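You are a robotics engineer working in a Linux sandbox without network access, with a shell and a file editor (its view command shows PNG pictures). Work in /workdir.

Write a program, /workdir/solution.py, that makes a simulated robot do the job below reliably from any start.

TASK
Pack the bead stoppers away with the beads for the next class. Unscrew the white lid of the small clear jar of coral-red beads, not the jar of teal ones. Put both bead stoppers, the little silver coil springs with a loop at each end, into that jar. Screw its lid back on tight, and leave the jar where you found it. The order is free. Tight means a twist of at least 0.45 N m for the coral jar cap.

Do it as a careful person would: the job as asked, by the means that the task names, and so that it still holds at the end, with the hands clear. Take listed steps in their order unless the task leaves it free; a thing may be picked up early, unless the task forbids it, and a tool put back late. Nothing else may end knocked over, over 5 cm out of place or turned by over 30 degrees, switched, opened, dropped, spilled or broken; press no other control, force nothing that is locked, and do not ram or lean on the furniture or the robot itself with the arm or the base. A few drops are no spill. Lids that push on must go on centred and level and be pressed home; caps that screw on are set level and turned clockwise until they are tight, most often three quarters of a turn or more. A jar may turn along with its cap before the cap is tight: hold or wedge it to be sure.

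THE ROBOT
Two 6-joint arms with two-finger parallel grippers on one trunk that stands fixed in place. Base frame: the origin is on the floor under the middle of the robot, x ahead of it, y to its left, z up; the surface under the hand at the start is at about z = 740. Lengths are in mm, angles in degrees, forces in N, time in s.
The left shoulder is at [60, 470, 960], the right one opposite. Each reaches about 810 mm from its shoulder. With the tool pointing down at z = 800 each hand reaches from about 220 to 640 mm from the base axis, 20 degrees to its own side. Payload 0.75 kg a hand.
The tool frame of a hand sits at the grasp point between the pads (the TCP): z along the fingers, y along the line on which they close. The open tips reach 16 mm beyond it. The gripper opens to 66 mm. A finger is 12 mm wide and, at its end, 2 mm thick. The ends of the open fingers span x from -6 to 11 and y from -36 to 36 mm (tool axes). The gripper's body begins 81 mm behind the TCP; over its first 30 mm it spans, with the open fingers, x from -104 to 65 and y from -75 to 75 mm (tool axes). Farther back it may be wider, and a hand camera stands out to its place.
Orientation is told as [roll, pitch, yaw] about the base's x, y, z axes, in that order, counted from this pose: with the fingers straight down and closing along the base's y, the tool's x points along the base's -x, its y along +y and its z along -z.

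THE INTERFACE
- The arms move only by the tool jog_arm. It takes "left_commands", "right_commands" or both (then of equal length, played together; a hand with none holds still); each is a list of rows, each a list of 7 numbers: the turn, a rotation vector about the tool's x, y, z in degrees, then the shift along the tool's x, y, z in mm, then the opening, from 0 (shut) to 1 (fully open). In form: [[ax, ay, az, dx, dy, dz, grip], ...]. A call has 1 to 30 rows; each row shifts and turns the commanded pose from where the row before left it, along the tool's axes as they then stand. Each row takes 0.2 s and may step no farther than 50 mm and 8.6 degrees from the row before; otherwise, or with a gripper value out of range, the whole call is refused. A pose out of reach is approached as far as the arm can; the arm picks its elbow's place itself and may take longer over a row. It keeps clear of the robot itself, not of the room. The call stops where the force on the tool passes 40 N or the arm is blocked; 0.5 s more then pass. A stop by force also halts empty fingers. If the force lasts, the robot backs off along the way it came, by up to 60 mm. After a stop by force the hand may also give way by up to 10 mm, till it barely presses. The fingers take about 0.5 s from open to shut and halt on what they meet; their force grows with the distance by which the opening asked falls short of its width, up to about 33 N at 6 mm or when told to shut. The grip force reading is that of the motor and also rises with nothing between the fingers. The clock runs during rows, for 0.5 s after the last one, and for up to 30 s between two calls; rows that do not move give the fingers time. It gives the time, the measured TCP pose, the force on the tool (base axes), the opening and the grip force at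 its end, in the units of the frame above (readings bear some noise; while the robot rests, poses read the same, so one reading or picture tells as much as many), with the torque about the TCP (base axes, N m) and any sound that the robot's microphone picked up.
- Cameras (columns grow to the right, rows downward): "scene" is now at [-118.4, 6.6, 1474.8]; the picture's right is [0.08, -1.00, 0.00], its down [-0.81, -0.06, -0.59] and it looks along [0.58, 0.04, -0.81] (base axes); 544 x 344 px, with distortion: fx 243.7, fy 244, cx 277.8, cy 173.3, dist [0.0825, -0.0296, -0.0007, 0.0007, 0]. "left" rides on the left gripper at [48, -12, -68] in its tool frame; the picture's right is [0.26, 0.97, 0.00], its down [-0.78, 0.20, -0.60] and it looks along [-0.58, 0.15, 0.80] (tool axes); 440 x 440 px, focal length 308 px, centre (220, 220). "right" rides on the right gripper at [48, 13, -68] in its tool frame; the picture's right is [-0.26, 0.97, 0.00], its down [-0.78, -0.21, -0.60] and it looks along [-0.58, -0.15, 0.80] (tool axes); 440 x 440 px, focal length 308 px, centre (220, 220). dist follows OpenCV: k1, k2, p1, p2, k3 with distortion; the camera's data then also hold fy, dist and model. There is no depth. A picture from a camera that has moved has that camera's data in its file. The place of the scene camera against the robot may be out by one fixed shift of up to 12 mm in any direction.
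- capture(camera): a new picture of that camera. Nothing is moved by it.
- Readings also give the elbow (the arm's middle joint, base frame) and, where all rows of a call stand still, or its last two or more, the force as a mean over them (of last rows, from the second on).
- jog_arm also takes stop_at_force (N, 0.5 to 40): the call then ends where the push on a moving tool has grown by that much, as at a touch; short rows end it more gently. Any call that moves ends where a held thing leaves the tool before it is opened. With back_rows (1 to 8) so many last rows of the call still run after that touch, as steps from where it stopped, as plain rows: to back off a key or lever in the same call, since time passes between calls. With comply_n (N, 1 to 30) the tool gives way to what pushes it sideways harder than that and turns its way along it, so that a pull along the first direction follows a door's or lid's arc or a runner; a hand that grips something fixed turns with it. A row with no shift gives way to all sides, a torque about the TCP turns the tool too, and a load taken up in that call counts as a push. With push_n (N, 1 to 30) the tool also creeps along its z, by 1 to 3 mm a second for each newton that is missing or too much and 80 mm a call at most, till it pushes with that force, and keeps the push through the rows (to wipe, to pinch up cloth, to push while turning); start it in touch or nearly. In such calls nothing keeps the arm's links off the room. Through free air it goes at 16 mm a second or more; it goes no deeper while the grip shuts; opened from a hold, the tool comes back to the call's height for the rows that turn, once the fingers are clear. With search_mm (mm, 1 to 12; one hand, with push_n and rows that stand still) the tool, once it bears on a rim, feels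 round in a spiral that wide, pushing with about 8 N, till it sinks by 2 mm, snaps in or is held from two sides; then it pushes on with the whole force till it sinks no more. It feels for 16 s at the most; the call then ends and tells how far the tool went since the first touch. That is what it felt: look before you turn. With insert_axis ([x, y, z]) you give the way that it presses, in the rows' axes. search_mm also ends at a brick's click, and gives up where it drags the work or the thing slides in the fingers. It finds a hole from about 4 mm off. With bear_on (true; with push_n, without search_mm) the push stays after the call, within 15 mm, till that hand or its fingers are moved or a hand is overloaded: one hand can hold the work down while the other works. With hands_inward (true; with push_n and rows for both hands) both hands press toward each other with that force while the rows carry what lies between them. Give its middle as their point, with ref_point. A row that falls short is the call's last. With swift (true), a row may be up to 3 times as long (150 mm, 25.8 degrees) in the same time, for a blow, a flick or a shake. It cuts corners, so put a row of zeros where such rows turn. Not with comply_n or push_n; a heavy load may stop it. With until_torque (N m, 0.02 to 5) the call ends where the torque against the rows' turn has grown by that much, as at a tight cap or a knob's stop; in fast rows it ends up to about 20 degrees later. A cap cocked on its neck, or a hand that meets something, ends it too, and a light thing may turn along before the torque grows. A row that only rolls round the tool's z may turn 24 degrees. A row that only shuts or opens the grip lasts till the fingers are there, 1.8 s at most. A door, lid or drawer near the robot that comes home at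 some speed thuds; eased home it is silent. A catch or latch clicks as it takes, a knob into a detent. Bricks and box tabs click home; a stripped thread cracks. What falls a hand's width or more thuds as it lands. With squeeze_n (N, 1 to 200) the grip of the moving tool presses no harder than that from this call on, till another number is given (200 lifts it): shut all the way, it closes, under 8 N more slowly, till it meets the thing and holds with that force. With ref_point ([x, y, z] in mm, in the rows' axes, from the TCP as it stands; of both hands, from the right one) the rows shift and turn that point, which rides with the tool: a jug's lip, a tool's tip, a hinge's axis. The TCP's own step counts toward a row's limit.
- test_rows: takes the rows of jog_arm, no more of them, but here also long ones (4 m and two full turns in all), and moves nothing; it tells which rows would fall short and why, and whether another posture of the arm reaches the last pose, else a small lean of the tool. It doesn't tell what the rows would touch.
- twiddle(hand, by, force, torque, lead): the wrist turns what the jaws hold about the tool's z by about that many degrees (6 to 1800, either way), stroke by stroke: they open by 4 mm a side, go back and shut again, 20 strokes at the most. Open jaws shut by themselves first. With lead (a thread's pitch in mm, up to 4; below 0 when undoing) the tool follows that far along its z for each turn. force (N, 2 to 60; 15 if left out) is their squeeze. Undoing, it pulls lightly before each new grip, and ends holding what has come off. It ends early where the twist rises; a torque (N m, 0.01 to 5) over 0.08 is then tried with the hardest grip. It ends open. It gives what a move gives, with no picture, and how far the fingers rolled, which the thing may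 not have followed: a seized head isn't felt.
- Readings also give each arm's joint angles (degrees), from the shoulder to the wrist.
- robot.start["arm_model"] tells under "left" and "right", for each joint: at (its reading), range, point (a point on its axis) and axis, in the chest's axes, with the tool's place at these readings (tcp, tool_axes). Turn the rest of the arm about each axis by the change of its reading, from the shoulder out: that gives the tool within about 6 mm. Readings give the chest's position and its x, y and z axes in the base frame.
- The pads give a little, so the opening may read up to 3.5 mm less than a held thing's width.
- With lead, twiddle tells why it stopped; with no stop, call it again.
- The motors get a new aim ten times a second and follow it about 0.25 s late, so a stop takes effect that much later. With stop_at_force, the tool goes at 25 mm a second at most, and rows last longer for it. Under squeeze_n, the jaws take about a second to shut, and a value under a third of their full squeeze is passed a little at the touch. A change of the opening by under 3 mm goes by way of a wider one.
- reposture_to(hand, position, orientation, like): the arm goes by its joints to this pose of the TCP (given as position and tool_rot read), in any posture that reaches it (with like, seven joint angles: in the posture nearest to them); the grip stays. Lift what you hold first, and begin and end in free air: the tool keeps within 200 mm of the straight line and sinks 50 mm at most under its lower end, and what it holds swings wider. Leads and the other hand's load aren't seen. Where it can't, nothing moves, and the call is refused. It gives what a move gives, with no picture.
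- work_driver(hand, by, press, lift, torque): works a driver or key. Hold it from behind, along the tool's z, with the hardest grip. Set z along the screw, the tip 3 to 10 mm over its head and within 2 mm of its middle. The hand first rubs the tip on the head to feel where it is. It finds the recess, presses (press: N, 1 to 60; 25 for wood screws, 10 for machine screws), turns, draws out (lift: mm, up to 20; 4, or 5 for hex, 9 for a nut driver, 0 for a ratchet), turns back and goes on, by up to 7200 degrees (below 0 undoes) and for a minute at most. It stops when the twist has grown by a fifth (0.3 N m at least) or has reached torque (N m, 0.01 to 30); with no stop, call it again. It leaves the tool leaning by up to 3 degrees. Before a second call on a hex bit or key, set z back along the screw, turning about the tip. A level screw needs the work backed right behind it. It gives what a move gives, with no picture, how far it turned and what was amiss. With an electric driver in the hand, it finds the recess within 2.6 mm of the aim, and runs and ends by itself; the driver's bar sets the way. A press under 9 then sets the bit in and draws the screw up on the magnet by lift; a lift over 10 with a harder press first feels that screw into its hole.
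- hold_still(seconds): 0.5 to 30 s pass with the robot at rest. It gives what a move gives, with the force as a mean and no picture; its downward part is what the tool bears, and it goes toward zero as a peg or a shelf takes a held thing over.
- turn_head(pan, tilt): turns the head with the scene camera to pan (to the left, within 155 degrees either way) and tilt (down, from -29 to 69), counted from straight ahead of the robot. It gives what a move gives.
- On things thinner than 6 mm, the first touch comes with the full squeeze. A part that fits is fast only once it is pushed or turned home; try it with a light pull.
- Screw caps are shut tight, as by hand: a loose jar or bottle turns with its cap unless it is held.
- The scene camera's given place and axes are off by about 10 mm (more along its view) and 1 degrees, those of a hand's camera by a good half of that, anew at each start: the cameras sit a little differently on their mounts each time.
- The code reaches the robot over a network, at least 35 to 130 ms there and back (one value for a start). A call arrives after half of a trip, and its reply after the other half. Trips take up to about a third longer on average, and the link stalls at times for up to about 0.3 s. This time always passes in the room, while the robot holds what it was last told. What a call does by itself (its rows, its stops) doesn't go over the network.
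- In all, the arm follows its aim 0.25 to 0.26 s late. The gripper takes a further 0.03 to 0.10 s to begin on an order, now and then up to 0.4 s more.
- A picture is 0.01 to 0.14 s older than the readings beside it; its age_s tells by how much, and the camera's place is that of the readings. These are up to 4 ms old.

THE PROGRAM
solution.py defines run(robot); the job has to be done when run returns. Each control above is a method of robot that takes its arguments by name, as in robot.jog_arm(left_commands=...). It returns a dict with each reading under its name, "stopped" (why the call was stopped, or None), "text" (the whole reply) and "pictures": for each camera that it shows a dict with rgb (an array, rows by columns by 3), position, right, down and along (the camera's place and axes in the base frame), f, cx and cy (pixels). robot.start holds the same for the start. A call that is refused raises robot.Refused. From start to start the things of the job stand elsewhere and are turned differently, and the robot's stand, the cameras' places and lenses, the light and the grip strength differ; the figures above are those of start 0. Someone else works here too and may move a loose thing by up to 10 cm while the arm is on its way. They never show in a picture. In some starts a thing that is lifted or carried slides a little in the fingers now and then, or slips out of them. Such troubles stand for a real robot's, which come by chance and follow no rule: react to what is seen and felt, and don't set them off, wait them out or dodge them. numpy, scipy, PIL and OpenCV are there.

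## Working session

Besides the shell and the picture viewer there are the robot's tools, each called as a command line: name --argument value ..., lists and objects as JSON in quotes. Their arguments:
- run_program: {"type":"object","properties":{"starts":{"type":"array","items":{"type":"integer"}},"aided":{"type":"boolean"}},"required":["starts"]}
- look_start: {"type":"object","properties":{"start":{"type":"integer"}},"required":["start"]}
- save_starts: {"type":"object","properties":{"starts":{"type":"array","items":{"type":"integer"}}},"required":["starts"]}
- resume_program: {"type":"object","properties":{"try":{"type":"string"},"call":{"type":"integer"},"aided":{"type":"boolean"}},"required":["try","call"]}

Start 0 reads:
time: 0.0
left_position: [276.7, 87.2, 1058.8]
left_tool_rot: [0.6, 0.4, 0.0]
left_ft_force: [0.5, -1.1, 1.2]
left_ft_torque: [0.01, 0.0, 0.0]
left_opening: 65.8
left_grip_force: 0.1
left_joint angles: [60.5, 16.8, 0.0, 67.7, 0.0, 96.2, 60.4]
left_elbow: [129.4, 346.7, 1229.4]
right_position: [260.8, -126.7, 1086.6]
right_tool_rot: [-0.5, 0.2, 0.1]
right_ft_force: [0.5, 0.4, 0.5]
right_ft_torque: [0.05, 0.02, 0.0]
right_opening: 65.9
right_grip_force: 0.0
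right_joint angles: [59.7, 8.3, 0.0, 74.4, 0.0, 97.9, 59.6]
right_elbow: [112.9, -379.5, 1248.4]
chest position: [0.0, 0.1, 960.0]
chest axes: [[1.0, 0.0, 0.0], [0.0, 1.0, 0.0], [0.0, 0.0, 1.0]]
head pan, tilt: [4.3, 54.1]
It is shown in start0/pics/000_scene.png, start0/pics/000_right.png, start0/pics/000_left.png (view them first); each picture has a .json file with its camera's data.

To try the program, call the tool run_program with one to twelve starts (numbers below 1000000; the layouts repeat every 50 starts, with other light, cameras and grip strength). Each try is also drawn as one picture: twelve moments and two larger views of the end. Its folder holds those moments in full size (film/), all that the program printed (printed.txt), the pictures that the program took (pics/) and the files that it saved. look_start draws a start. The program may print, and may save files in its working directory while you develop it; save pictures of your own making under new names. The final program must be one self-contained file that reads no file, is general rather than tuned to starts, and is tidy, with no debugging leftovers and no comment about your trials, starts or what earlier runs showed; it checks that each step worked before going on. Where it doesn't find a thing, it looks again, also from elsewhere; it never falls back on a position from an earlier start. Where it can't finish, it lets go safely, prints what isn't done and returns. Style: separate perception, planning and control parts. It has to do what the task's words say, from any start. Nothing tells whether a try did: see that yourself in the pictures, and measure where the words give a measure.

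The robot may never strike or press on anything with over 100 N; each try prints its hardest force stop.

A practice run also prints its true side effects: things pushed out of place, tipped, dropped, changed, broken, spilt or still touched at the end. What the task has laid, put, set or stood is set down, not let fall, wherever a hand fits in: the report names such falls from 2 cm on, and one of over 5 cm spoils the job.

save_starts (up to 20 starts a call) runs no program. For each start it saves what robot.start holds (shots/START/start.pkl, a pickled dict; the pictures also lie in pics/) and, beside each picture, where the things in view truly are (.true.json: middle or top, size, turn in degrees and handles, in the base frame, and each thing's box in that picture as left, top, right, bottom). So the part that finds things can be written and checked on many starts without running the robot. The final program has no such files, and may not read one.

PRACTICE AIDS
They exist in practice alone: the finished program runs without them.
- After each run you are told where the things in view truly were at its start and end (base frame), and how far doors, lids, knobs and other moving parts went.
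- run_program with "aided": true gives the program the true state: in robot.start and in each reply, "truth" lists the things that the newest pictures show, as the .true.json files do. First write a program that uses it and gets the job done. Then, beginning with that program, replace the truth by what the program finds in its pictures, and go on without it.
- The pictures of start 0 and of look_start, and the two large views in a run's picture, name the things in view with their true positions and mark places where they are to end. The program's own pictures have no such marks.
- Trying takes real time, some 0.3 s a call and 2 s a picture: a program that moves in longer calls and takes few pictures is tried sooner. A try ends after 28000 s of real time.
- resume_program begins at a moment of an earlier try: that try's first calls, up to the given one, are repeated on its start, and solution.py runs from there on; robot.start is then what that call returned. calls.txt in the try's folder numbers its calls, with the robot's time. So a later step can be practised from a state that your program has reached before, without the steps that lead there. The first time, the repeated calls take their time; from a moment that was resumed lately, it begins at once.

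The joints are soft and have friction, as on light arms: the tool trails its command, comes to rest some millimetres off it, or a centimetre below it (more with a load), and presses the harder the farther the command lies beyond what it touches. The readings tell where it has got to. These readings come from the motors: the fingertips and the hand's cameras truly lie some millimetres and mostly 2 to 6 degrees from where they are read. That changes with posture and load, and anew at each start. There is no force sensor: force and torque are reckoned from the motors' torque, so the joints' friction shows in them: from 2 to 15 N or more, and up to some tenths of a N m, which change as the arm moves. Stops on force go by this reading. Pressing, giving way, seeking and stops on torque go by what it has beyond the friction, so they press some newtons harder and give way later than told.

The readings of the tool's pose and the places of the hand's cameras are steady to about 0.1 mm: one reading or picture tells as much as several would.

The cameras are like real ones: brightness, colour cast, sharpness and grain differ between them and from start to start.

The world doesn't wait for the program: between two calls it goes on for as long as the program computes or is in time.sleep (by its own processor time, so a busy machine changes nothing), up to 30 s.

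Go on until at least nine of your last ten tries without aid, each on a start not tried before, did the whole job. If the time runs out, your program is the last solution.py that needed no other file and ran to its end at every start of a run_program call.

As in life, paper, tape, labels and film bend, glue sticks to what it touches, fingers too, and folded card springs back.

```bash
cd /workdir; ls -laR . | head -50; cat start0/pics/*.json; nproc; free -g; python3 -V; pip list 2>/dev/null
```

```text
.:
total 16
drwxr-xr-x  4 agent agent 4096 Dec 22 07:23 .
drwxr-xr-x 22 root  root  4096 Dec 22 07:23 ..
drwxr-xr-x  2 agent agent 4096 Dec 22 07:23 pics
drwxr-xr-x  3 agent agent 4096 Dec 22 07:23 start0

./pics:
total 8
drwxr-xr-x 2 agent agent 4096 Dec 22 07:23 .
drwxr-xr-x 4 agent agent 4096 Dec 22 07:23 ..

./start0:
total 12
drwxr-xr-x 3 agent agent 4096 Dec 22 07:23 .
drwxr-xr-x 4 agent agent 4096 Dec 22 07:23 ..
drwxr-xr-x 2 agent agent 4096 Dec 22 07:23 pics

./start0/pics:
total 792
drwxr-xr-x 2 agent agent   4096 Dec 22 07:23 .
drwxr-xr-x 3 agent agent   4096 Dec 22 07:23 ..
-rw-r--r-- 1 agent agent    193 Jan  1  1970 000_left.json
-rw-r--r-- 1 agent agent 250515 Jan  1  1970 000_left.png
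-rw-r--r-- 1 agent agent    199 Jan  1  1970 000_right.json
-rw-r--r-- 1 agent agent 277540 Jan  1  1970 000_right.png
-rw-r--r-- 1 agent agent    273 Jan  1  1970 000_scene.json
-rw-r--r-- 1 agent agent 255703 Jan  1  1970 000_scene.png
{"position": [229.0, 74.5, 1127.2], "right": [-0.2543, 0.967, 0.0116], "down": [0.7797, 0.198, 0.5941], "along": [0.5722, 0.1601, -0.8043], "f": 307.6, "cx": 220.0, "cy": 220.0, "age_s": 0.039}{"position": [213.6, -114.0, 1153.8], "right": [0.2556, 0.9668, -0.0104], "down": [0.7782, -0.1993, 0.5955], "along": [0.5736, -0.1603, -0.8032], "f": 307.6, "cx": 220.0, "cy": 220.0, "age_s": 0.027}{"position": [-118.4, 6.6, 1474.8], "right": [0.0752, -0.9972, 0.0], "down": [-0.8078, -0.0609, -0.5863], "along": [0.5846, 0.0441, -0.8101], "f": 243.7, "cx": 277.8, "cy": 173.3, "fy": 244.0, "dist": [0.0825, -0.0296, -0.0007, 0.0007, 0], "model": "radial", "age_s": 0.03}2
               total        used        free      shared  buff/cache   available
Mem:               3           0           3           0           0           3
Swap:              0           0           0
Python 3.13.15
```

View /workdir/start0/pics/000_scene.png

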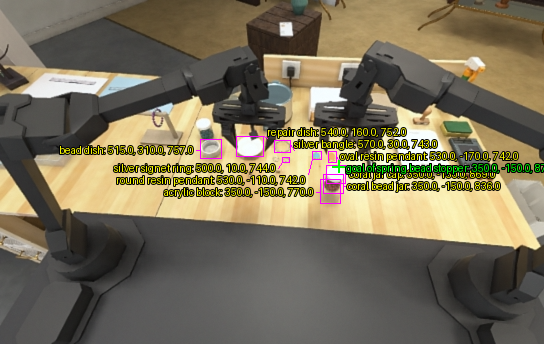

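View /workdir/start0/pics/000_right.png

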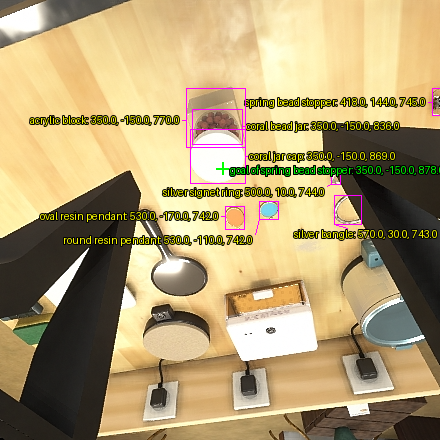

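View /workdir/start0/pics/000_left.png

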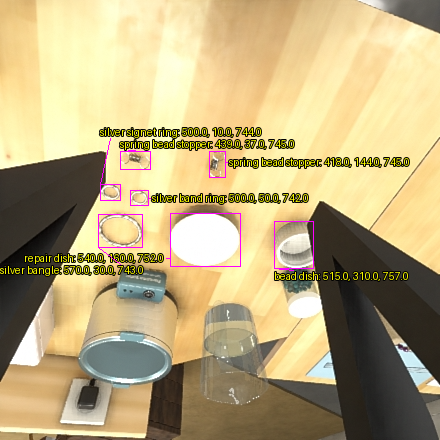

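save_starts --starts '[0,1,2,3,4,5,6,7,8,9,10,11,12,13,14,15,16,17,18,19]'

```text
shots/0: start.pkl, pics/000_scene.true.json, pics/000_right.true.json, pics/000_left.true.json
shots/1: start.pkl, pics/000_scene.true.json, pics/000_right.true.json, pics/000_left.true.json
shots/2: start.pkl, pics/000_scene.true.json, pics/000_right.true.json, pics/000_left.true.json
shots/3: start.pkl, pics/000_scene.true.json, pics/000_right.true.json, pics/000_left.true.json
shots/4: start.pkl, pics/000_scene.true.json, pics/000_right.true.json, pics/000_left.true.json
shots/5: start.pkl, pics/000_scene.true.json, pics/000_right.true.json, pics/000_left.true.json
shots/6: start.pkl, pics/000_scene.true.json, pics/000_right.true.json, pics/000_left.true.json
shots/7: start.pkl, pics/000_scene.true.json, pics/000_right.true.json, pics/000_left.true.json
shots/8: start.pkl, pics/000_scene.true.json, pics/000_right.true.json, pics/000_left.true.json
shots/9: start.pkl, pics/000_scene.true.json, pics/000_right.true.json, pics/000_left.true.json
shots/10: start.pkl, pics/000_scene.true.json, pics/000_right.true.json, pics/000_left.true.json
shots/11: start.pkl, pics/000_scene.true.json, pics/000_right.true.json, pics/000_left.true.json
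shots/12: start.pkl, pics/000_scene.true.json, pics/000_right.true.json, pics/000_left.true.json
shots/13: start.pkl, pics/000_scene.true.json, pics/000_right.true.json, pics/000_left.true.json
shots/14: start.pkl, pics/000_scene.true.json, pics/000_right.true.json, pics/000_left.true.json
shots/15: start.pkl, pics/000_scene.true.json, pics/000_right.true.json, pics/000_left.true.json
shots/16: start.pkl, pics/000_scene.true.json, pics/000_right.true.json, pics/000_left.true.json
shots/17: start.pkl, pics/000_scene.true.json, pics/000_right.true.json, pics/000_left.true.json
shots/18: start.pkl, pics/000_scene.true.json, pics/000_right.true.json, pics/000_left.true.json
shots/19: start.pkl, pics/000_scene.true.json, pics/000_right.true.json, pics/000_left.true.json
```

look_start --start 1

```text
time: 0.0
left_position: [287.9, 39.3, 1057.3]
left_tool_rot: [0.8, 0.4, 0.0]
left_ft_force: [-0.6, -0.2, -0.5]
left_ft_torque: [-0.03, -0.03, -0.04]
left_opening: 65.8
left_grip_force: 0.1
left_joint angles: [62.1, 28.9, 0.0, 48.9, 0.0, 103.1, 62.1]
left_elbow: [154.4, 297.8, 1195.9]
right_position: [393.1, -298.0, 1060.0]
right_tool_rot: [-0.4, 0.5, 0.1]
right_ft_force: [-0.8, 0.2, -0.6]
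right_ft_torque: [-0.03, 0.01, 0.0]
right_opening: 66.1
right_grip_force: 0.1
right_joint angles: [27.4, 3.4, 0.0, 85.9, -0.1, 91.4, 27.2]
right_elbow: [130.2, -434.3, 1257.5]
chest position: [0.0, -0.1, 959.9]
chest axes: [[1.0, -0.0002, 0.0], [0.0002, 1.0, 0.0], [0.0, 0.0, 1.0]]
head pan, tilt: [7.7, 59.0]
pictures: runs/002_start1/pics/000_scene.png, runs/002_start1/pics/000_right.png, runs/002_start1/pics/000_left.png
```

```bash
cd /workdir; ls; ls shots/0 shots/0/pics; cat shots/0/pics/000_scene.true.json; echo; cat shots/0/pics/000_left.true.json; python3 -c "
import pickle
s=pickle.load(open('shots/0/start.pkl','rb'))
for k,v in s.items():
    if k!='pictures': print(k,repr(v))
for k,v in s['pictures'].items(): print(k,{a:(b if a!='rgb' else b.shape) for a,b in v.items()})
"
```

```text
pics
runs
shots
start0
shots/0:
pics
start.pkl

shots/0/pics:
000_left.json
000_left.png
000_left.true.json
000_right.json
000_right.png
000_right.true.json
000_scene.json
000_scene.png
000_scene.true.json
{"time_s": 0.0, "things": [{"name": "coral bead jar", "centre": [350.0, -150.0, 836.0], "size": [56.0, 56.0, 72.0], "yaw": -90.0, "tilt": 0, "foot_top_z": [800.0, 872.0], "box": [323, 174, 343, 193]}, {"name": "spring bead stopper", "centre": [418.0, 144.0, 745.0], "size": [36.0, 16.0, 10.0], "yaw": 5.0, "tilt": 0, "foot_top_z": [740.0, 750.0]}, {"name": "spring bead stopper", "centre": [439.0, 37.0, 745.0], "size": [36.0, 16.0, 10.0], "yaw": -92.0, "tilt": 0, "foot_top_z": [740.0, 750.0]}, {"name": "coral jar cap", "centre": [350.0, -150.0, 869.0], "size": [57.0, 57.0, 11.0], "yaw": -90.0, "tilt": 0, "foot_top_z": [864.0, 875.0], "box": [326, 165, 345, 183]}, {"name": "acrylic block", "centre": [350.0, -150.0, 770.0], "size": [60.0, 60.0, 60.0], "yaw": -90.0, "tilt": 0, "foot_top_z":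 [740.0, 800.0], "box": [320, 179, 340, 203]}, {"name": "silver band ring", "centre": [500.0, 50.0, 742.0], "size": [27.0, 27.0, 6.0], "yaw": -90.0, "tilt": 0, "foot_top_z": [739.0, 745.0]}, {"name": "silver signet ring", "centre": [500.0, 10.0, 744.0], "size": [29.0, 28.0, 9.0], "yaw": -90.0, "tilt": 0, "foot_top_z": [739.0, 748.0], "box": [282, 157, 289, 162]}, {"name": "repair dish", "centre": [540.0, 160.0, 752.0], "size": [110.0, 110.0, 24.0], "yaw": -90.0, "tilt": 0, "foot_top_z": [740.0, 764.0], "box": [236, 136, 263, 156]}, {"name": "silver bangle", "centre": [570.0, 30.0, 743.0], "size": [71.0, 69.0, 8.0], "yaw": -90.0, "tilt": 0, "foot_top_z": [739.0, 747.0], "box": [274, 140, 290, 152]}, {"name": "round resin pendant", "centre": [530.0, -110.0, 742.0], "size": [32.0, 32.0, 5.0], "yaw": -90.0, "tilt": 0, "foot_top_z": [740.0, 745.0], "box": [312, 151, 321, 159]}, {"name": "oval resin pendant", "centre": [530.0, -170.0, 742.0], "size": [32.0, 43.0, 5.0], "yaw": -90.0, "tilt": 0, "foot_top_z": [740.0, 745.0], "box": [328, 151, 336, 162]}, {"name": "bead dish", "centre": [515.0, 310.0, 757.0], "size": [75.0, 73.0, 35.0], "yaw": -90.0, "tilt": 0, "foot_top_z": [740.0, 775.0], "box": [200, 139, 221, 158]}]}
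{"time_s": 0.0, "things": [{"name": "coral bead jar", "centre": [350.0, -150.0, 836.0], "size": [56.0, 56.0, 72.0], "yaw": -90.0, "tilt": 0, "foot_top_z": [800.0, 872.0]}, {"name": "spring bead stopper", "centre": [418.0, 144.0, 745.0], "size": [36.0, 16.0, 10.0], "yaw": 5.0, "tilt": 0, "foot_top_z": [740.0, 750.0], "box": [209, 151, 225, 177]}, {"name": "spring bead stopper", "centre": [439.0, 37.0, 745.0], "size": [36.0, 16.0, 10.0], "yaw": -92.0, "tilt": 0, "foot_top_z": [740.0, 750.0], "box": [120, 151, 150, 169]}, {"name": "coral jar cap", "centre": [350.0, -150.0, 869.0], "size": [57.0, 57.0, 11.0], "yaw": -90.0, "tilt": 0, "foot_top_z": [864.0, 875.0]}, {"name": "acrylic block", "centre": [350.0, -150.0, 770.0], "size": [60.0, 60.0, 60.0], "yaw": -90.0, "tilt": 0, "foot_top_z": [740.0, 800.0]}, {"name": "silver band ring", "centre": [500.0, 50.0, 742.0], "size": [27.0, 27.0, 6.0], "yaw": -90.0, "tilt": 0, "foot_top_z": [739.0, 745.0], "box": [130, 190, 148, 205]}, {"name": "silver signet ring", "centre": [500.0, 10.0, 744.0], "size": [29.0, 28.0, 9.0], "yaw": -90.0, "tilt": 0, "foot_top_z": [739.0, 748.0], "box": [100, 184, 120, 200]}, {"name": "repair dish", "centre": [540.0, 160.0, 752.0], "size": [110.0, 110.0, 24.0], "yaw": -90.0, "tilt": 0, "foot_top_z": [740.0, 764.0], "box": [170, 213, 240, 266]}, {"name": "silver bangle", "centre": [570.0, 30.0, 743.0], "size": [71.0, 69.0, 8.0], "yaw": -90.0, "tilt": 0, "foot_top_z": [739.0, 747.0], "box": [98, 214, 142, 247]}, {"name": "round resin pendant", "centre": [530.0, -110.0, 742.0], "size": [32.0, 32.0, 5.0], "yaw": -90.0, "tilt": 0, "foot_top_z": [740.0, 745.0]}, {"name": "oval resin pendant", "centre": [530.0, -170.0, 742.0], "size": [32.0, 43.0, 5.0], "yaw": -90.0, "tilt": 0, "foot_top_z": [740.0, 745.0]}, {"name":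 "bead dish", "centre": [515.0, 310.0, 757.0], "size": [75.0, 73.0, 35.0], "yaw": -90.0, "tilt": 0, "foot_top_z": [740.0, 775.0], "box": [274, 221, 313, 268]}]}stopped None
text 'time: 0.0\nleft_position: [276.7, 87.2, 1058.8]\nleft_tool_rot: [0.6, 0.4, 0.0]\nleft_ft_force: [0.5, -1.1, 1.2]\nleft_ft_torque: [0.01, 0.0, 0.0]\nleft_opening: 65.8\nleft_grip_force: 0.1\nleft_joint angles: [60.5, 16.8, 0.0, 67.7, 0.0, 96.2, 60.4]\nleft_elbow: [129.4, 346.7, 1229.4]\nright_position: [260.8, -126.7, 1086.6]\nright_tool_rot: [-0.5, 0.2, 0.1]\nright_ft_force: [0.5, 0.4, 0.5]\nright_ft_torque: [0.05, 0.02, 0.0]\nright_opening: 65.9\nright_grip_force: 0.0\nright_joint angles: [59.7, 8.3, 0.0, 74.4, 0.0, 97.9, 59.6]\nright_elbow: [112.9, -379.5, 1248.4]\nchest position: [0.0, 0.1, 960.0]\nchest axes: [[1.0, 0.0, 0.0], [0.0, 1.0, 0.0], [0.0, 0.0, 1.0]]\nhead pan, tilt: [4.3, 54.1]'
time 0.0
left_position [276.7, 87.2, 1058.8]
left_tool_rot [0.6, 0.4, 0.0]
left_ft_force [0.5, -1.1, 1.2]
left_ft_torque [0.01, 0.0, 0.0]
left_opening 65.8
left_grip_force 0.1
left_joint angles [60.5, 16.8, 0.0, 67.7, 0.0, 96.2, 60.4]
left_elbow [129.4, 346.7, 1229.4]
right_position [260.8, -126.7, 1086.6]
right_tool_rot [-0.5, 0.2, 0.1]
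right_ft_force [0.5, 0.4, 0.5]
right_ft_torque [0.05, 0.02, 0.0]
right_opening 65.9
right_grip_force 0.0
right_joint angles [59.7, 8.3, 0.0, 74.4, 0.0, 97.9, 59.6]
right_elbow [112.9, -379.5, 1248.4]
chest position [0.0, 0.1, 960.0]
chest axes [[1.0, 0.0, 0.0], [0.0, 1.0, 0.0], [0.0, 0.0, 1.0]]
head pan, tilt [4.3, 54.1]
arm_model {'left': {'at': [60.46, 16.79, 0.0, 67.74, 0.05, 96.2, 60.37], 'range': [[-175.0, 175.0], [-104.0, 70.0], [0.0, 0.0], [2.0, 178.0], [-175.0, 175.0], [-105.0, 126.0], [-175.0, 175.0]], 'point': [[60.0, 470.0, -48.0], [60.0, 470.0, 0.0], [60.0, 470.0, 0.0], [130.8, 345.0, 270.0], [229.0, 171.8, 289.1], [278.1, 85.2, 298.6], [277.3, 86.3, 193.9]], 'axis': [[0.0, 0.0, -1.0], [0.87, 0.493, 0.0], [0.0, 0.0, 0.0], [0.87, 0.493, 0.0], [-0.4908, 0.866, -0.0953], [0.87, 0.493, -0.0008], [0.007, -0.0107, 0.9999]], 'slides': [False, False, False, False, False, False, False], 'tcp': [276.8, 87.3, 98.9], 'tool_axes': [[-1.0, 0.0008, 0.0062], [0.0009, 0.9999, 0.0107], [-0.0062, 0.0107, -0.9999]]}, 'right': {'at': [59.68, 8.28, 0.0, 74.44, -0.02, 97.88, 59.56], 'range': [[-175.0, 175.0], [-104.0, 70.0], [0.0, 0.0], [2.0, 178.0], [-175.0, 175.0], [-105.0, 126.0], [-175.0, 175.0]], 'point': [[60.0, -470.0, -48.1], [60.0, -470.0, 0.0], [60.0, -470.0, 0.0], [111.6, -381.8, 288.3], [211.7, -210.6, 313.6], [261.8, -124.9, 326.3], [261.3, -125.9, 221.6]], 'axis': [[0.0, 0.0, 1.0], [-0.8632, 0.5048, 0.0], [0.0, 0.0, 0.0], [-0.8632, 0.5048, 0.0], [0.5007, 0.8563, 0.1267], [-0.8632, 0.5048, -0.0003], [-0.005, -0.0092, -0.9999]], 'slides': [False, False, False, False, False, False, False], 'tcp': [260.9, -126.8, 126.6], 'tool_axes': [[-1.0, -0.0013, 0.0042], [-0.0013, 1.0, -0.0092], [-0.0042, -0.0092, -0.9999]]}}
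scene {'position': array([-118.4,    6.6, 1474.8]), 'right': array([ 0.0752, -0.9972,  0.    ]), 'down': array([-0.8078, -0.0609, -0.5863]), 'along': array([ 0.5846,  0.0441, -0.8101]), 'f': 243.7, 'cx': 277.8, 'cy': 173.3, 'fy': 244.0, 'dist': array([ 0.0825, -0.0296, -0.0007,  0.0007,  0.    ]), 'model': 'radial', 'age_s': 0.03, 'rgb': (344, 544, 3)}
right {'position': array([ 213.6, -114. , 1153.8]), 'right': array([ 0.2556,  0.9668, -0.0104]), 'down': array([ 0.7782, -0.1993,  0.5955]), 'along': array([ 0.5736, -0.1603, -0.8032]), 'f': 307.6, 'cx': 220.0, 'cy': 220.0, 'age_s': 0.027, 'rgb': (440, 440, 3)}
left {'position': array([ 229. ,   74.5, 1127.2]), 'right': array([-0.2543,  0.967 ,  0.0116]), 'down': array([0.7797, 0.198 , 0.5941]), 'along': array([ 0.5722,  0.1601, -0.8043]), 'f': 307.6, 'cx': 220.0, 'cy': 220.0, 'age_s': 0.039, 'rgb': (440, 440, 3)}
```

save_starts --starts '[20,21,22,23,24,25,26,27,28,29,30,31,32,33,34,35,36,37,38,39]'

```text
shots/20: start.pkl, pics/000_scene.true.json, pics/000_right.true.json, pics/000_left.true.json
shots/21: start.pkl, pics/000_scene.true.json, pics/000_right.true.json, pics/000_left.true.json
shots/22: start.pkl, pics/000_scene.true.json, pics/000_right.true.json, pics/000_left.true.json
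shots/23: start.pkl, pics/000_scene.true.json, pics/000_right.true.json, pics/000_left.true.json
shots/24: start.pkl, pics/000_scene.true.json, pics/000_right.true.json, pics/000_left.true.json
shots/25: start.pkl, pics/000_scene.true.json, pics/000_right.true.json, pics/000_left.true.json
shots/26: start.pkl, pics/000_scene.true.json, pics/000_right.true.json, pics/000_left.true.json
shots/27: start.pkl, pics/000_scene.true.json, pics/000_right.true.json, pics/000_left.true.json
shots/28: start.pkl, pics/000_scene.true.json, pics/000_right.true.json, pics/000_left.true.json
shots/29: start.pkl, pics/000_scene.true.json, pics/000_right.true.json, pics/000_left.true.json
shots/30: start.pkl, pics/000_scene.true.json, pics/000_right.true.json, pics/000_left.true.json
shots/31: start.pkl, pics/000_scene.true.json, pics/000_right.true.json, pics/000_left.true.json
shots/32: start.pkl, pics/000_scene.true.json, pics/000_right.true.json, pics/000_left.true.json
shots/33: start.pkl, pics/000_scene.true.json, pics/000_right.true.json, pics/000_left.true.json
shots/34: start.pkl, pics/000_scene.true.json, pics/000_right.true.json, pics/000_left.true.json
shots/35: start.pkl, pics/000_scene.true.json, pics/000_right.true.json, pics/000_left.true.json
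shots/36: start.pkl, pics/000_scene.true.json, pics/000_right.true.json, pics/000_left.true.json
shots/37: start.pkl, pics/000_scene.true.json, pics/000_right.true.json, pics/000_left.true.json
shots/38: start.pkl, pics/000_scene.true.json, pics/000_right.true.json, pics/000_left.true.json
shots/39: start.pkl, pics/000_scene.true.json, pics/000_right.true.json, pics/000_left.true.json
```

```bash
cd /workdir; cat > lay.py <<'E'
import json,pickle
for s in range(40):
    T={}
    st=[]
    for c in ('scene','left','right'):
        j=json.load(open(f'shots/{s}/pics/000_{c}.true.json'))
        for t in j['things']:
            if 'stopper' in t['name']:
                k=(tuple(t['centre']),t['yaw'],t['tilt'])
                if k not in st: st.append(k)
            else: T[t['name']]=t
    p=pickle.load(open(f'shots/{s}/start.pkl','rb'))
    jar=T.get('coral bead jar',{}); blk=T.get('acrylic block',{})
    print(s,'jar',jar.get('centre'),jar.get('size'),'blk',blk.get('centre'),blk.get('yaw'),blk.get('size'),'st',st,'L',p['left_position'],'R',p['right_position'])
    if s<6: print('    ',{k:(v['centre'][:2]) for k,v in T.items()})
E
python3 lay.py
python3 -c "
from PIL import Image
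for g in range(2):
    W=Image.new('RGB',(544*3,344*4))
    for i in range(12):
        W.paste(Image.open(f'shots/{g*12+i}/pics/000_scene.png'),(544*(i%3),344*(i//3)))
    W.save(f'pics/scenes{g}.png')
W=Image.new('RGB',(440*4,440*3))
for i in range(6):
    W.paste(Image.open(f'shots/{i}/pics/000_right.png'),(880*(i%2),440*(i//2)))
    W.paste(Image.open(f'shots/{i}/pics/000_left.png'),(880*(i%2)+440,440*(i//2)))
W.save('pics/hands0.png')
"
```

```text
0 jar [350.0, -150.0, 836.0] [56.0, 56.0, 72.0] blk [350.0, -150.0, 770.0] -90.0 [60.0, 60.0, 60.0] st [((418.0, 144.0, 745.0), 5.0, 0), ((439.0, 37.0, 745.0), -92.0, 0)] L [276.7, 87.2, 1058.8] R [260.8, -126.7, 1086.6]
     {'coral bead jar': [350.0, -150.0], 'coral jar cap': [350.0, -150.0], 'acrylic block': [350.0, -150.0], 'silver band ring': [500.0, 50.0], 'silver signet ring': [500.0, 10.0], 'repair dish': [540.0, 160.0], 'silver bangle': [570.0, 30.0], 'round resin pendant': [530.0, -110.0], 'oval resin pendant': [530.0, -170.0], 'bead dish': [515.0, 310.0]}
1 jar [350.0, -200.0, 836.0] [56.0, 56.0, 72.0] blk [350.0, -200.0, 770.0] -90.0 [60.0, 60.0, 60.0] st [((369.0, 124.0, 745.0), 14.0, 0), ((443.0, 79.0, 745.0), 34.0, 0)] L [287.9, 39.3, 1057.3] R [393.1, -298.0, 1060.0]
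     {'coral bead jar': [350.0, -200.0], 'coral jar cap': [350.0, -200.0], 'acrylic block': [350.0, -200.0], 'oval resin pendant': [530.0, -220.0], 'round resin pendant': [530.0, -160.0], 'silver band ring': [500.0, 0.0], 'silver signet ring': [500.0, -40.0], 'hand mirror': [585.0, -365.0], 'repair dish': [540.0, 110.0], 'silver bangle': [570.0, -20.0], 'bead dish': [515.0, 260.0], 'lamp timer key': [760.0, -210.0], 'bead scale': [585.0, -560.0], 'bead scale tare button': [499.0, -615.0]}
2 jar [400.0, -100.0, 836.0] [56.0, 56.0, 72.0] blk [400.0, -100.0, 770.0] -90.0 [60.0, 60.0, 60.0] st [((402.0, 183.0, 745.0), -84.0, 0), ((462.0, 120.0, 745.0), 61.0, 0)] L [272.1, 99.9, 1059.1] R [274.5, -93.4, 1058.8]
     {'coral bead jar': [400.0, -100.0], 'coral jar cap': [400.0, -100.0], 'acrylic block': [400.0, -100.0], 'silver band ring': [550.0, 100.0], 'silver signet ring': [550.0, 60.0], 'oval resin pendant': [580.0, -120.0], 'round resin pendant': [580.0, -60.0]}
3 jar [350.0, -150.0, 836.0] [56.0, 56.0, 72.0] blk [350.0, -150.0, 770.0] -90.0 [60.0, 60.0, 60.0] st [((283.0, 146.0, 745.0), -80.0, 0), ((382.0, 174.0, 745.0), -154.0, 0)] L [325.7, 140.2, 1059.3] R [326.4, -137.5, 1058.7]
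     {'coral bead jar': [350.0, -150.0], 'coral jar cap': [350.0, -150.0], 'acrylic block': [350.0, -150.0], 'silver band ring': [500.0, 50.0], 'repair dish': [540.0, 160.0], 'round resin pendant': [530.0, -110.0], 'oval resin pendant': [530.0, -170.0], 'silver signet ring': [500.0, 10.0], 'bead dish': [515.0, 310.0], 'silver bangle': [570.0, 30.0], 'teal jar cap': [600.0, 350.0], 'cleaner start key': [664.0, 94.0]}
4 jar [450.0, -150.0, 836.0] [56.0, 56.0, 72.0] blk [450.0, -150.0, 770.0] -90.0 [60.0, 60.0, 60.0] st [((474.0, 100.0, 745.0), -90.0, 0), ((527.0, 52.0, 745.0), -24.0, 0)] L [284.0, 59.8, 1058.2] R [355.6, -221.1, 1059.6]
     {'coral bead jar': [450.0, -150.0], 'coral jar cap': [450.0, -150.0], 'acrylic block': [450.0, -150.0], 'oval resin pendant': [630.0, -170.0], 'round resin pendant': [630.0, -110.0], 'silver band ring': [600.0, 50.0]}
5 jar [350.0, -150.0, 836.0] [56.0, 56.0, 72.0] blk [350.0, -150.0, 770.0] -90.0 [60.0, 60.0, 60.0] st [((286.0, 129.0, 745.0), -122.0, 0), ((423.0, 85.0, 745.0), -12.0, 0)] L [273.8, 97.1, 1058.4] R [260.0, -128.2, 1098.5]
     {'coral bead jar': [350.0, -150.0], 'coral jar cap': [350.0, -150.0], 'acrylic block': [350.0, -150.0], 'silver band ring': [500.0, 50.0], 'silver signet ring': [500.0, 10.0], 'repair dish': [540.0, 160.0], 'silver bangle': [570.0, 30.0], 'round resin pendant': [530.0, -110.0], 'bead dish': [515.0, 310.0], 'oval resin pendant': [530.0, -170.0]}
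6 jar [400.0, -200.0, 836.0] [56.0, 56.0, 72.0] blk [400.0, -200.0, 770.0] -90.0 [60.0, 60.0, 60.0] st [((305.0, -9.0, 745.0), 21.0, 0), ((416.0, 97.0, 745.0), 84.0, 0)] L [288.5, 33.8, 1058.1] R [275.9, -222.7, 1143.2]
7 jar [350.0, -100.0, 836.0] [56.0, 56.0, 72.0] blk [350.0, -100.0, 770.0] -90.0 [60.0, 60.0, 60.0] st [((342.0, 193.0, 745.0), -175.0, 0), ((407.0, 224.0, 745.0), -70.0, 0)] L [322.0, 148.5, 1059.1] R [321.7, -148.9, 1059.1]
8 jar [450.0, -200.0, 836.0] [56.0, 56.0, 72.0] blk [450.0, -200.0, 770.0] -90.0 [60.0, 60.0, 60.0] st [((368.0, 5.0, 745.0), -147.0, 0), ((539.0, 114.0, 745.0), -126.0, 0)] L [280.7, 75.1, 1099.0] R [337.9, -247.5, 1096.2]
9 jar [400.0, -150.0, 836.0] [56.0, 56.0, 72.0] blk [400.0, -150.0, 770.0] -90.0 [60.0, 60.0, 60.0] st [((373.0, 159.0, 745.0), -7.0, 0), ((455.0, 160.0, 745.0), -15.0, 0)] L [274.5, 94.6, 1058.5] R [264.7, -119.2, 1080.5]
10 jar [400.0, -150.0, 836.0] [56.0, 56.0, 72.0] blk [400.0, -150.0, 770.0] -90.0 [60.0, 60.0, 60.0] st [((428.0, 42.0, 745.0), 76.0, 0), ((468.0, 32.0, 745.0), 105.0, 0)] L [283.9, 60.5, 1058.3] R [293.3, -198.7, 1114.9]
11 jar [400.0, -150.0, 836.0] [56.0, 56.0, 72.0] blk [400.0, -150.0, 770.0] -90.0 [60.0, 60.0, 60.0] st [((275.0, 61.0, 745.0), -76.0, 0), ((439.0, 105.0, 745.0), -30.0, 0)] L [285.3, 55.6, 1058.7] R [382.2, -251.9, 1059.8]
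12 jar [400.0, -150.0, 836.0] [56.0, 56.0, 72.0] blk [400.0, -150.0, 770.0] -90.0 [60.0, 60.0, 60.0] st [((308.0, 176.0, 745.0), 69.0, 0), ((414.0, 117.0, 745.0), 151.0, 0)] L [280.2, 76.1, 1057.8] R [316.3, -158.8, 1059.3]
13 jar [350.0, -100.0, 836.0] [56.0, 56.0, 72.0] blk [350.0, -100.0, 770.0] -90.0 [60.0, 60.0, 60.0] st [((301.0, 216.0, 745.0), -14.0, 0), ((390.0, 143.0, 745.0), 115.0, 0)] L [316.5, 158.9, 1059.8] R [323.3, -144.6, 1058.7]
14 jar [450.0, -200.0, 836.0] [56.0, 56.0, 72.0] blk [450.0, -200.0, 770.0] -90.0 [60.0, 60.0, 60.0] st [((407.0, -23.0, 745.0), -98.0, 0), ((529.0, 54.0, 745.0), 67.0, 0)] L [287.4, 36.6, 1058.2] R [299.4, -189.6, 1137.4]
15 jar [400.0, -100.0, 836.0] [56.0, 56.0, 72.0] blk [400.0, -100.0, 770.0] -90.0 [60.0, 60.0, 60.0] st [((351.0, 234.0, 745.0), -6.0, 0), ((421.0, 141.0, 745.0), 39.0, 0)] L [262.0, 123.0, 1099.5] R [262.8, -122.6, 1115.3]
16 jar [450.0, -200.0, 836.0] [56.0, 56.0, 72.0] blk [450.0, -200.0, 770.0] -90.0 [60.0, 60.0, 60.0] st [((453.0, 12.0, 745.0), -72.0, 0), ((504.0, 85.0, 745.0), -5.0, 0)] L [283.8, 62.6, 1089.2] R [330.3, -257.3, 1119.7]
17 jar [400.0, -150.0, 836.0] [56.0, 56.0, 72.0] blk [400.0, -150.0, 770.0] -90.0 [60.0, 60.0, 60.0] st [((445.0, 188.0, 745.0), -15.0, 0), ((464.0, 147.0, 745.0), -179.0, 0)] L [279.3, 78.0, 1058.8] R [325.5, -139.9, 1059.3]
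18 jar [450.0, -100.0, 836.0] [56.0, 56.0, 72.0] blk [450.0, -100.0, 770.0] -90.0 [60.0, 60.0, 60.0] st [((432.0, 74.0, 745.0), -162.0, 0), ((499.0, 181.0, 745.0), -104.0, 0)] L [270.2, 106.1, 1092.0] R [267.6, -110.2, 1094.4]
19 jar [350.0, -150.0, 836.0] [56.0, 56.0, 72.0] blk [350.0, -150.0, 770.0] -90.0 [60.0, 60.0, 60.0] st [((248.0, 125.0, 745.0), 0.0, 0), ((438.0, 37.0, 745.0), -74.0, 0)] L [286.5, 45.3, 1058.4] R [287.9, -207.3, 1109.7]
20 jar [400.0, -200.0, 836.0] [56.0, 56.0, 72.0] blk [400.0, -200.0, 770.0] -90.0 [60.0, 60.0, 60.0] st [((272.0, 18.0, 745.0), 107.0, 0), ((430.0, -4.0, 745.0), -29.0, 0)] L [289.8, 21.4, 1057.6] R [311.3, -280.2, 1149.3]
21 jar [400.0, -100.0, 836.0] [56.0, 56.0, 72.0] blk [400.0, -100.0, 770.0] -90.0 [60.0, 60.0, 60.0] st [((385.0, 136.0, 745.0), -152.0, 0), ((427.0, 201.0, 745.0), -99.0, 0)] L [310.0, 172.3, 1103.4] R [277.6, -84.1, 1058.1]
22 jar [400.0, -150.0, 836.0] [56.0, 56.0, 72.0] blk [400.0, -150.0, 770.0] -90.0 [60.0, 60.0, 60.0] st [((307.0, 143.0, 745.0), -41.0, 0), ((426.0, 81.0, 745.0), 135.0, 0)] L [275.9, 89.6, 1058.7] R [303.5, -182.9, 1116.4]
23 jar [400.0, -150.0, 836.0] [56.0, 56.0, 72.0] blk [400.0, -150.0, 770.0] -90.0 [60.0, 60.0, 60.0] st [((361.0, 126.0, 745.0), 63.0, 0), ((418.0, 75.0, 745.0), -116.0, 0)] L [276.7, 87.1, 1058.2] R [342.7, -239.5, 1060.5]
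24 jar [350.0, -200.0, 836.0] [56.0, 56.0, 72.0] blk [350.0, -200.0, 770.0] -90.0 [60.0, 60.0, 60.0] st [((350.0, 87.0, 745.0), 55.0, 0), ((387.0, 14.0, 745.0), -6.0, 0)] L [290.1, 10.9, 1057.7] R [304.8, -287.0, 1157.9]
25 jar [400.0, -200.0, 836.0] [56.0, 56.0, 72.0] blk [400.0, -200.0, 770.0] -90.0 [60.0, 60.0, 60.0] st [((385.0, 59.0, 745.0), 47.0, 0), ((477.0, 103.0, 745.0), -97.0, 0)] L [287.0, 43.2, 1058.1] R [331.5, -255.3, 1115.9]
26 jar [450.0, -150.0, 836.0] [56.0, 56.0, 72.0] blk [450.0, -150.0, 770.0] -90.0 [60.0, 60.0, 60.0] st [((419.0, 115.0, 745.0), -73.0, 0), ((507.0, 89.0, 745.0), -159.0, 0)] L [283.4, 61.3, 1057.4] R [324.5, -142.3, 1059.6]
27 jar [400.0, -150.0, 836.0] [56.0, 56.0, 72.0] blk [400.0, -150.0, 770.0] -90.0 [60.0, 60.0, 60.0] st [((356.0, 112.0, 745.0), -72.0, 0), ((421.0, 162.0, 745.0), -56.0, 0)] L [273.2, 98.4, 1058.8] R [399.5, -258.8, 1058.8]
28 jar [400.0, -100.0, 836.0] [56.0, 56.0, 72.0] blk [400.0, -100.0, 770.0] -90.0 [60.0, 60.0, 60.0] st [((393.0, 174.0, 745.0), -174.0, 0), ((483.0, 105.0, 745.0), -108.0, 0)] L [277.3, 85.2, 1058.1] R [322.7, -145.8, 1059.3]
29 jar [350.0, -100.0, 836.0] [56.0, 56.0, 72.0] blk [350.0, -100.0, 770.0] -90.0 [60.0, 60.0, 60.0] st [((314.0, 205.0, 745.0), -73.0, 0), ((451.0, 145.0, 745.0), -53.0, 0)] L [326.6, 137.9, 1058.8] R [269.8, -106.4, 1078.8]
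30 jar [350.0, -150.0, 836.0] [56.0, 56.0, 72.0] blk [350.0, -150.0, 770.0] -90.0 [60.0, 60.0, 60.0] st [((309.0, 151.0, 745.0), -4.0, 0), ((398.0, 64.0, 745.0), -116.0, 0)] L [271.6, 101.4, 1058.6] R [260.7, -127.2, 1103.1]
31 jar [450.0, -150.0, 836.0] [56.0, 56.0, 72.0] blk [450.0, -150.0, 770.0] -90.0 [60.0, 60.0, 60.0] st [((454.0, 67.0, 745.0), -89.0, 0), ((481.0, 126.0, 745.0), 91.0, 0)] L [271.1, 102.2, 1102.6] R [312.0, -167.7, 1088.0]
32 jar [400.0, -100.0, 836.0] [56.0, 56.0, 72.0] blk [400.0, -100.0, 770.0] -90.0 [60.0, 60.0, 60.0] st [((319.0, 183.0, 745.0), 102.0, 0), ((462.0, 218.0, 745.0), 153.0, 0)] L [315.0, 162.0, 1059.4] R [279.3, -77.9, 1058.5]
33 jar [450.0, -200.0, 836.0] [56.0, 56.0, 72.0] blk [450.0, -200.0, 770.0] -90.0 [60.0, 60.0, 60.0] st [((356.0, 129.0, 745.0), -10.0, 0), ((524.0, 48.0, 745.0), 39.0, 0)] L [279.2, 76.7, 1093.3] R [350.5, -228.6, 1088.0]
34 jar [350.0, -150.0, 836.0] [56.0, 56.0, 72.0] blk [350.0, -150.0, 770.0] -90.0 [60.0, 60.0, 60.0] st [((353.0, 66.0, 745.0), 167.0, 0), ((434.0, 151.0, 745.0), 15.0, 0)] L [277.8, 83.9, 1058.4] R [286.6, -208.0, 1128.4]
35 jar [400.0, -200.0, 836.0] [56.0, 56.0, 72.0] blk [400.0, -200.0, 770.0] -90.0 [60.0, 60.0, 60.0] st [((364.0, 71.0, 745.0), 128.0, 0), ((457.0, -26.0, 745.0), 41.0, 0)] L [282.8, 66.3, 1058.7] R [312.7, -278.7, 1145.2]
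36 jar [450.0, -200.0, 836.0] [56.0, 56.0, 72.0] blk [450.0, -200.0, 770.0] -90.0 [60.0, 60.0, 60.0] st [((430.0, 132.0, 745.0), 74.0, 0), ((525.0, 48.0, 745.0), 164.0, 0)] L [279.1, 81.2, 1058.1] R [377.4, -279.7, 1060.0]
37 jar [450.0, -150.0, 836.0] [56.0, 56.0, 72.0] blk [450.0, -150.0, 770.0] -90.0 [60.0, 60.0, 60.0] st [((451.0, 30.0, 745.0), -173.0, 0), ((537.0, 106.0, 745.0), 83.0, 0)] L [271.3, 102.7, 1058.3] R [354.0, -222.5, 1059.1]
38 jar [450.0, -200.0, 836.0] [56.0, 56.0, 72.0] blk [450.0, -200.0, 770.0] -90.0 [60.0, 60.0, 60.0] st [((431.0, 85.0, 745.0), 102.0, 0), ((484.0, 43.0, 745.0), -132.0, 0)] L [287.1, 44.2, 1057.7] R [347.7, -233.3, 1059.5]
39 jar [350.0, -200.0, 836.0] [56.0, 56.0, 72.0] blk [350.0, -200.0, 770.0] -90.0 [60.0, 60.0, 60.0] st [((357.0, 103.0, 745.0), 91.0, 0), ((410.0, 42.0, 745.0), 97.0, 0)] L [286.7, 45.3, 1058.2] R [398.3, -329.8, 1059.9]
```

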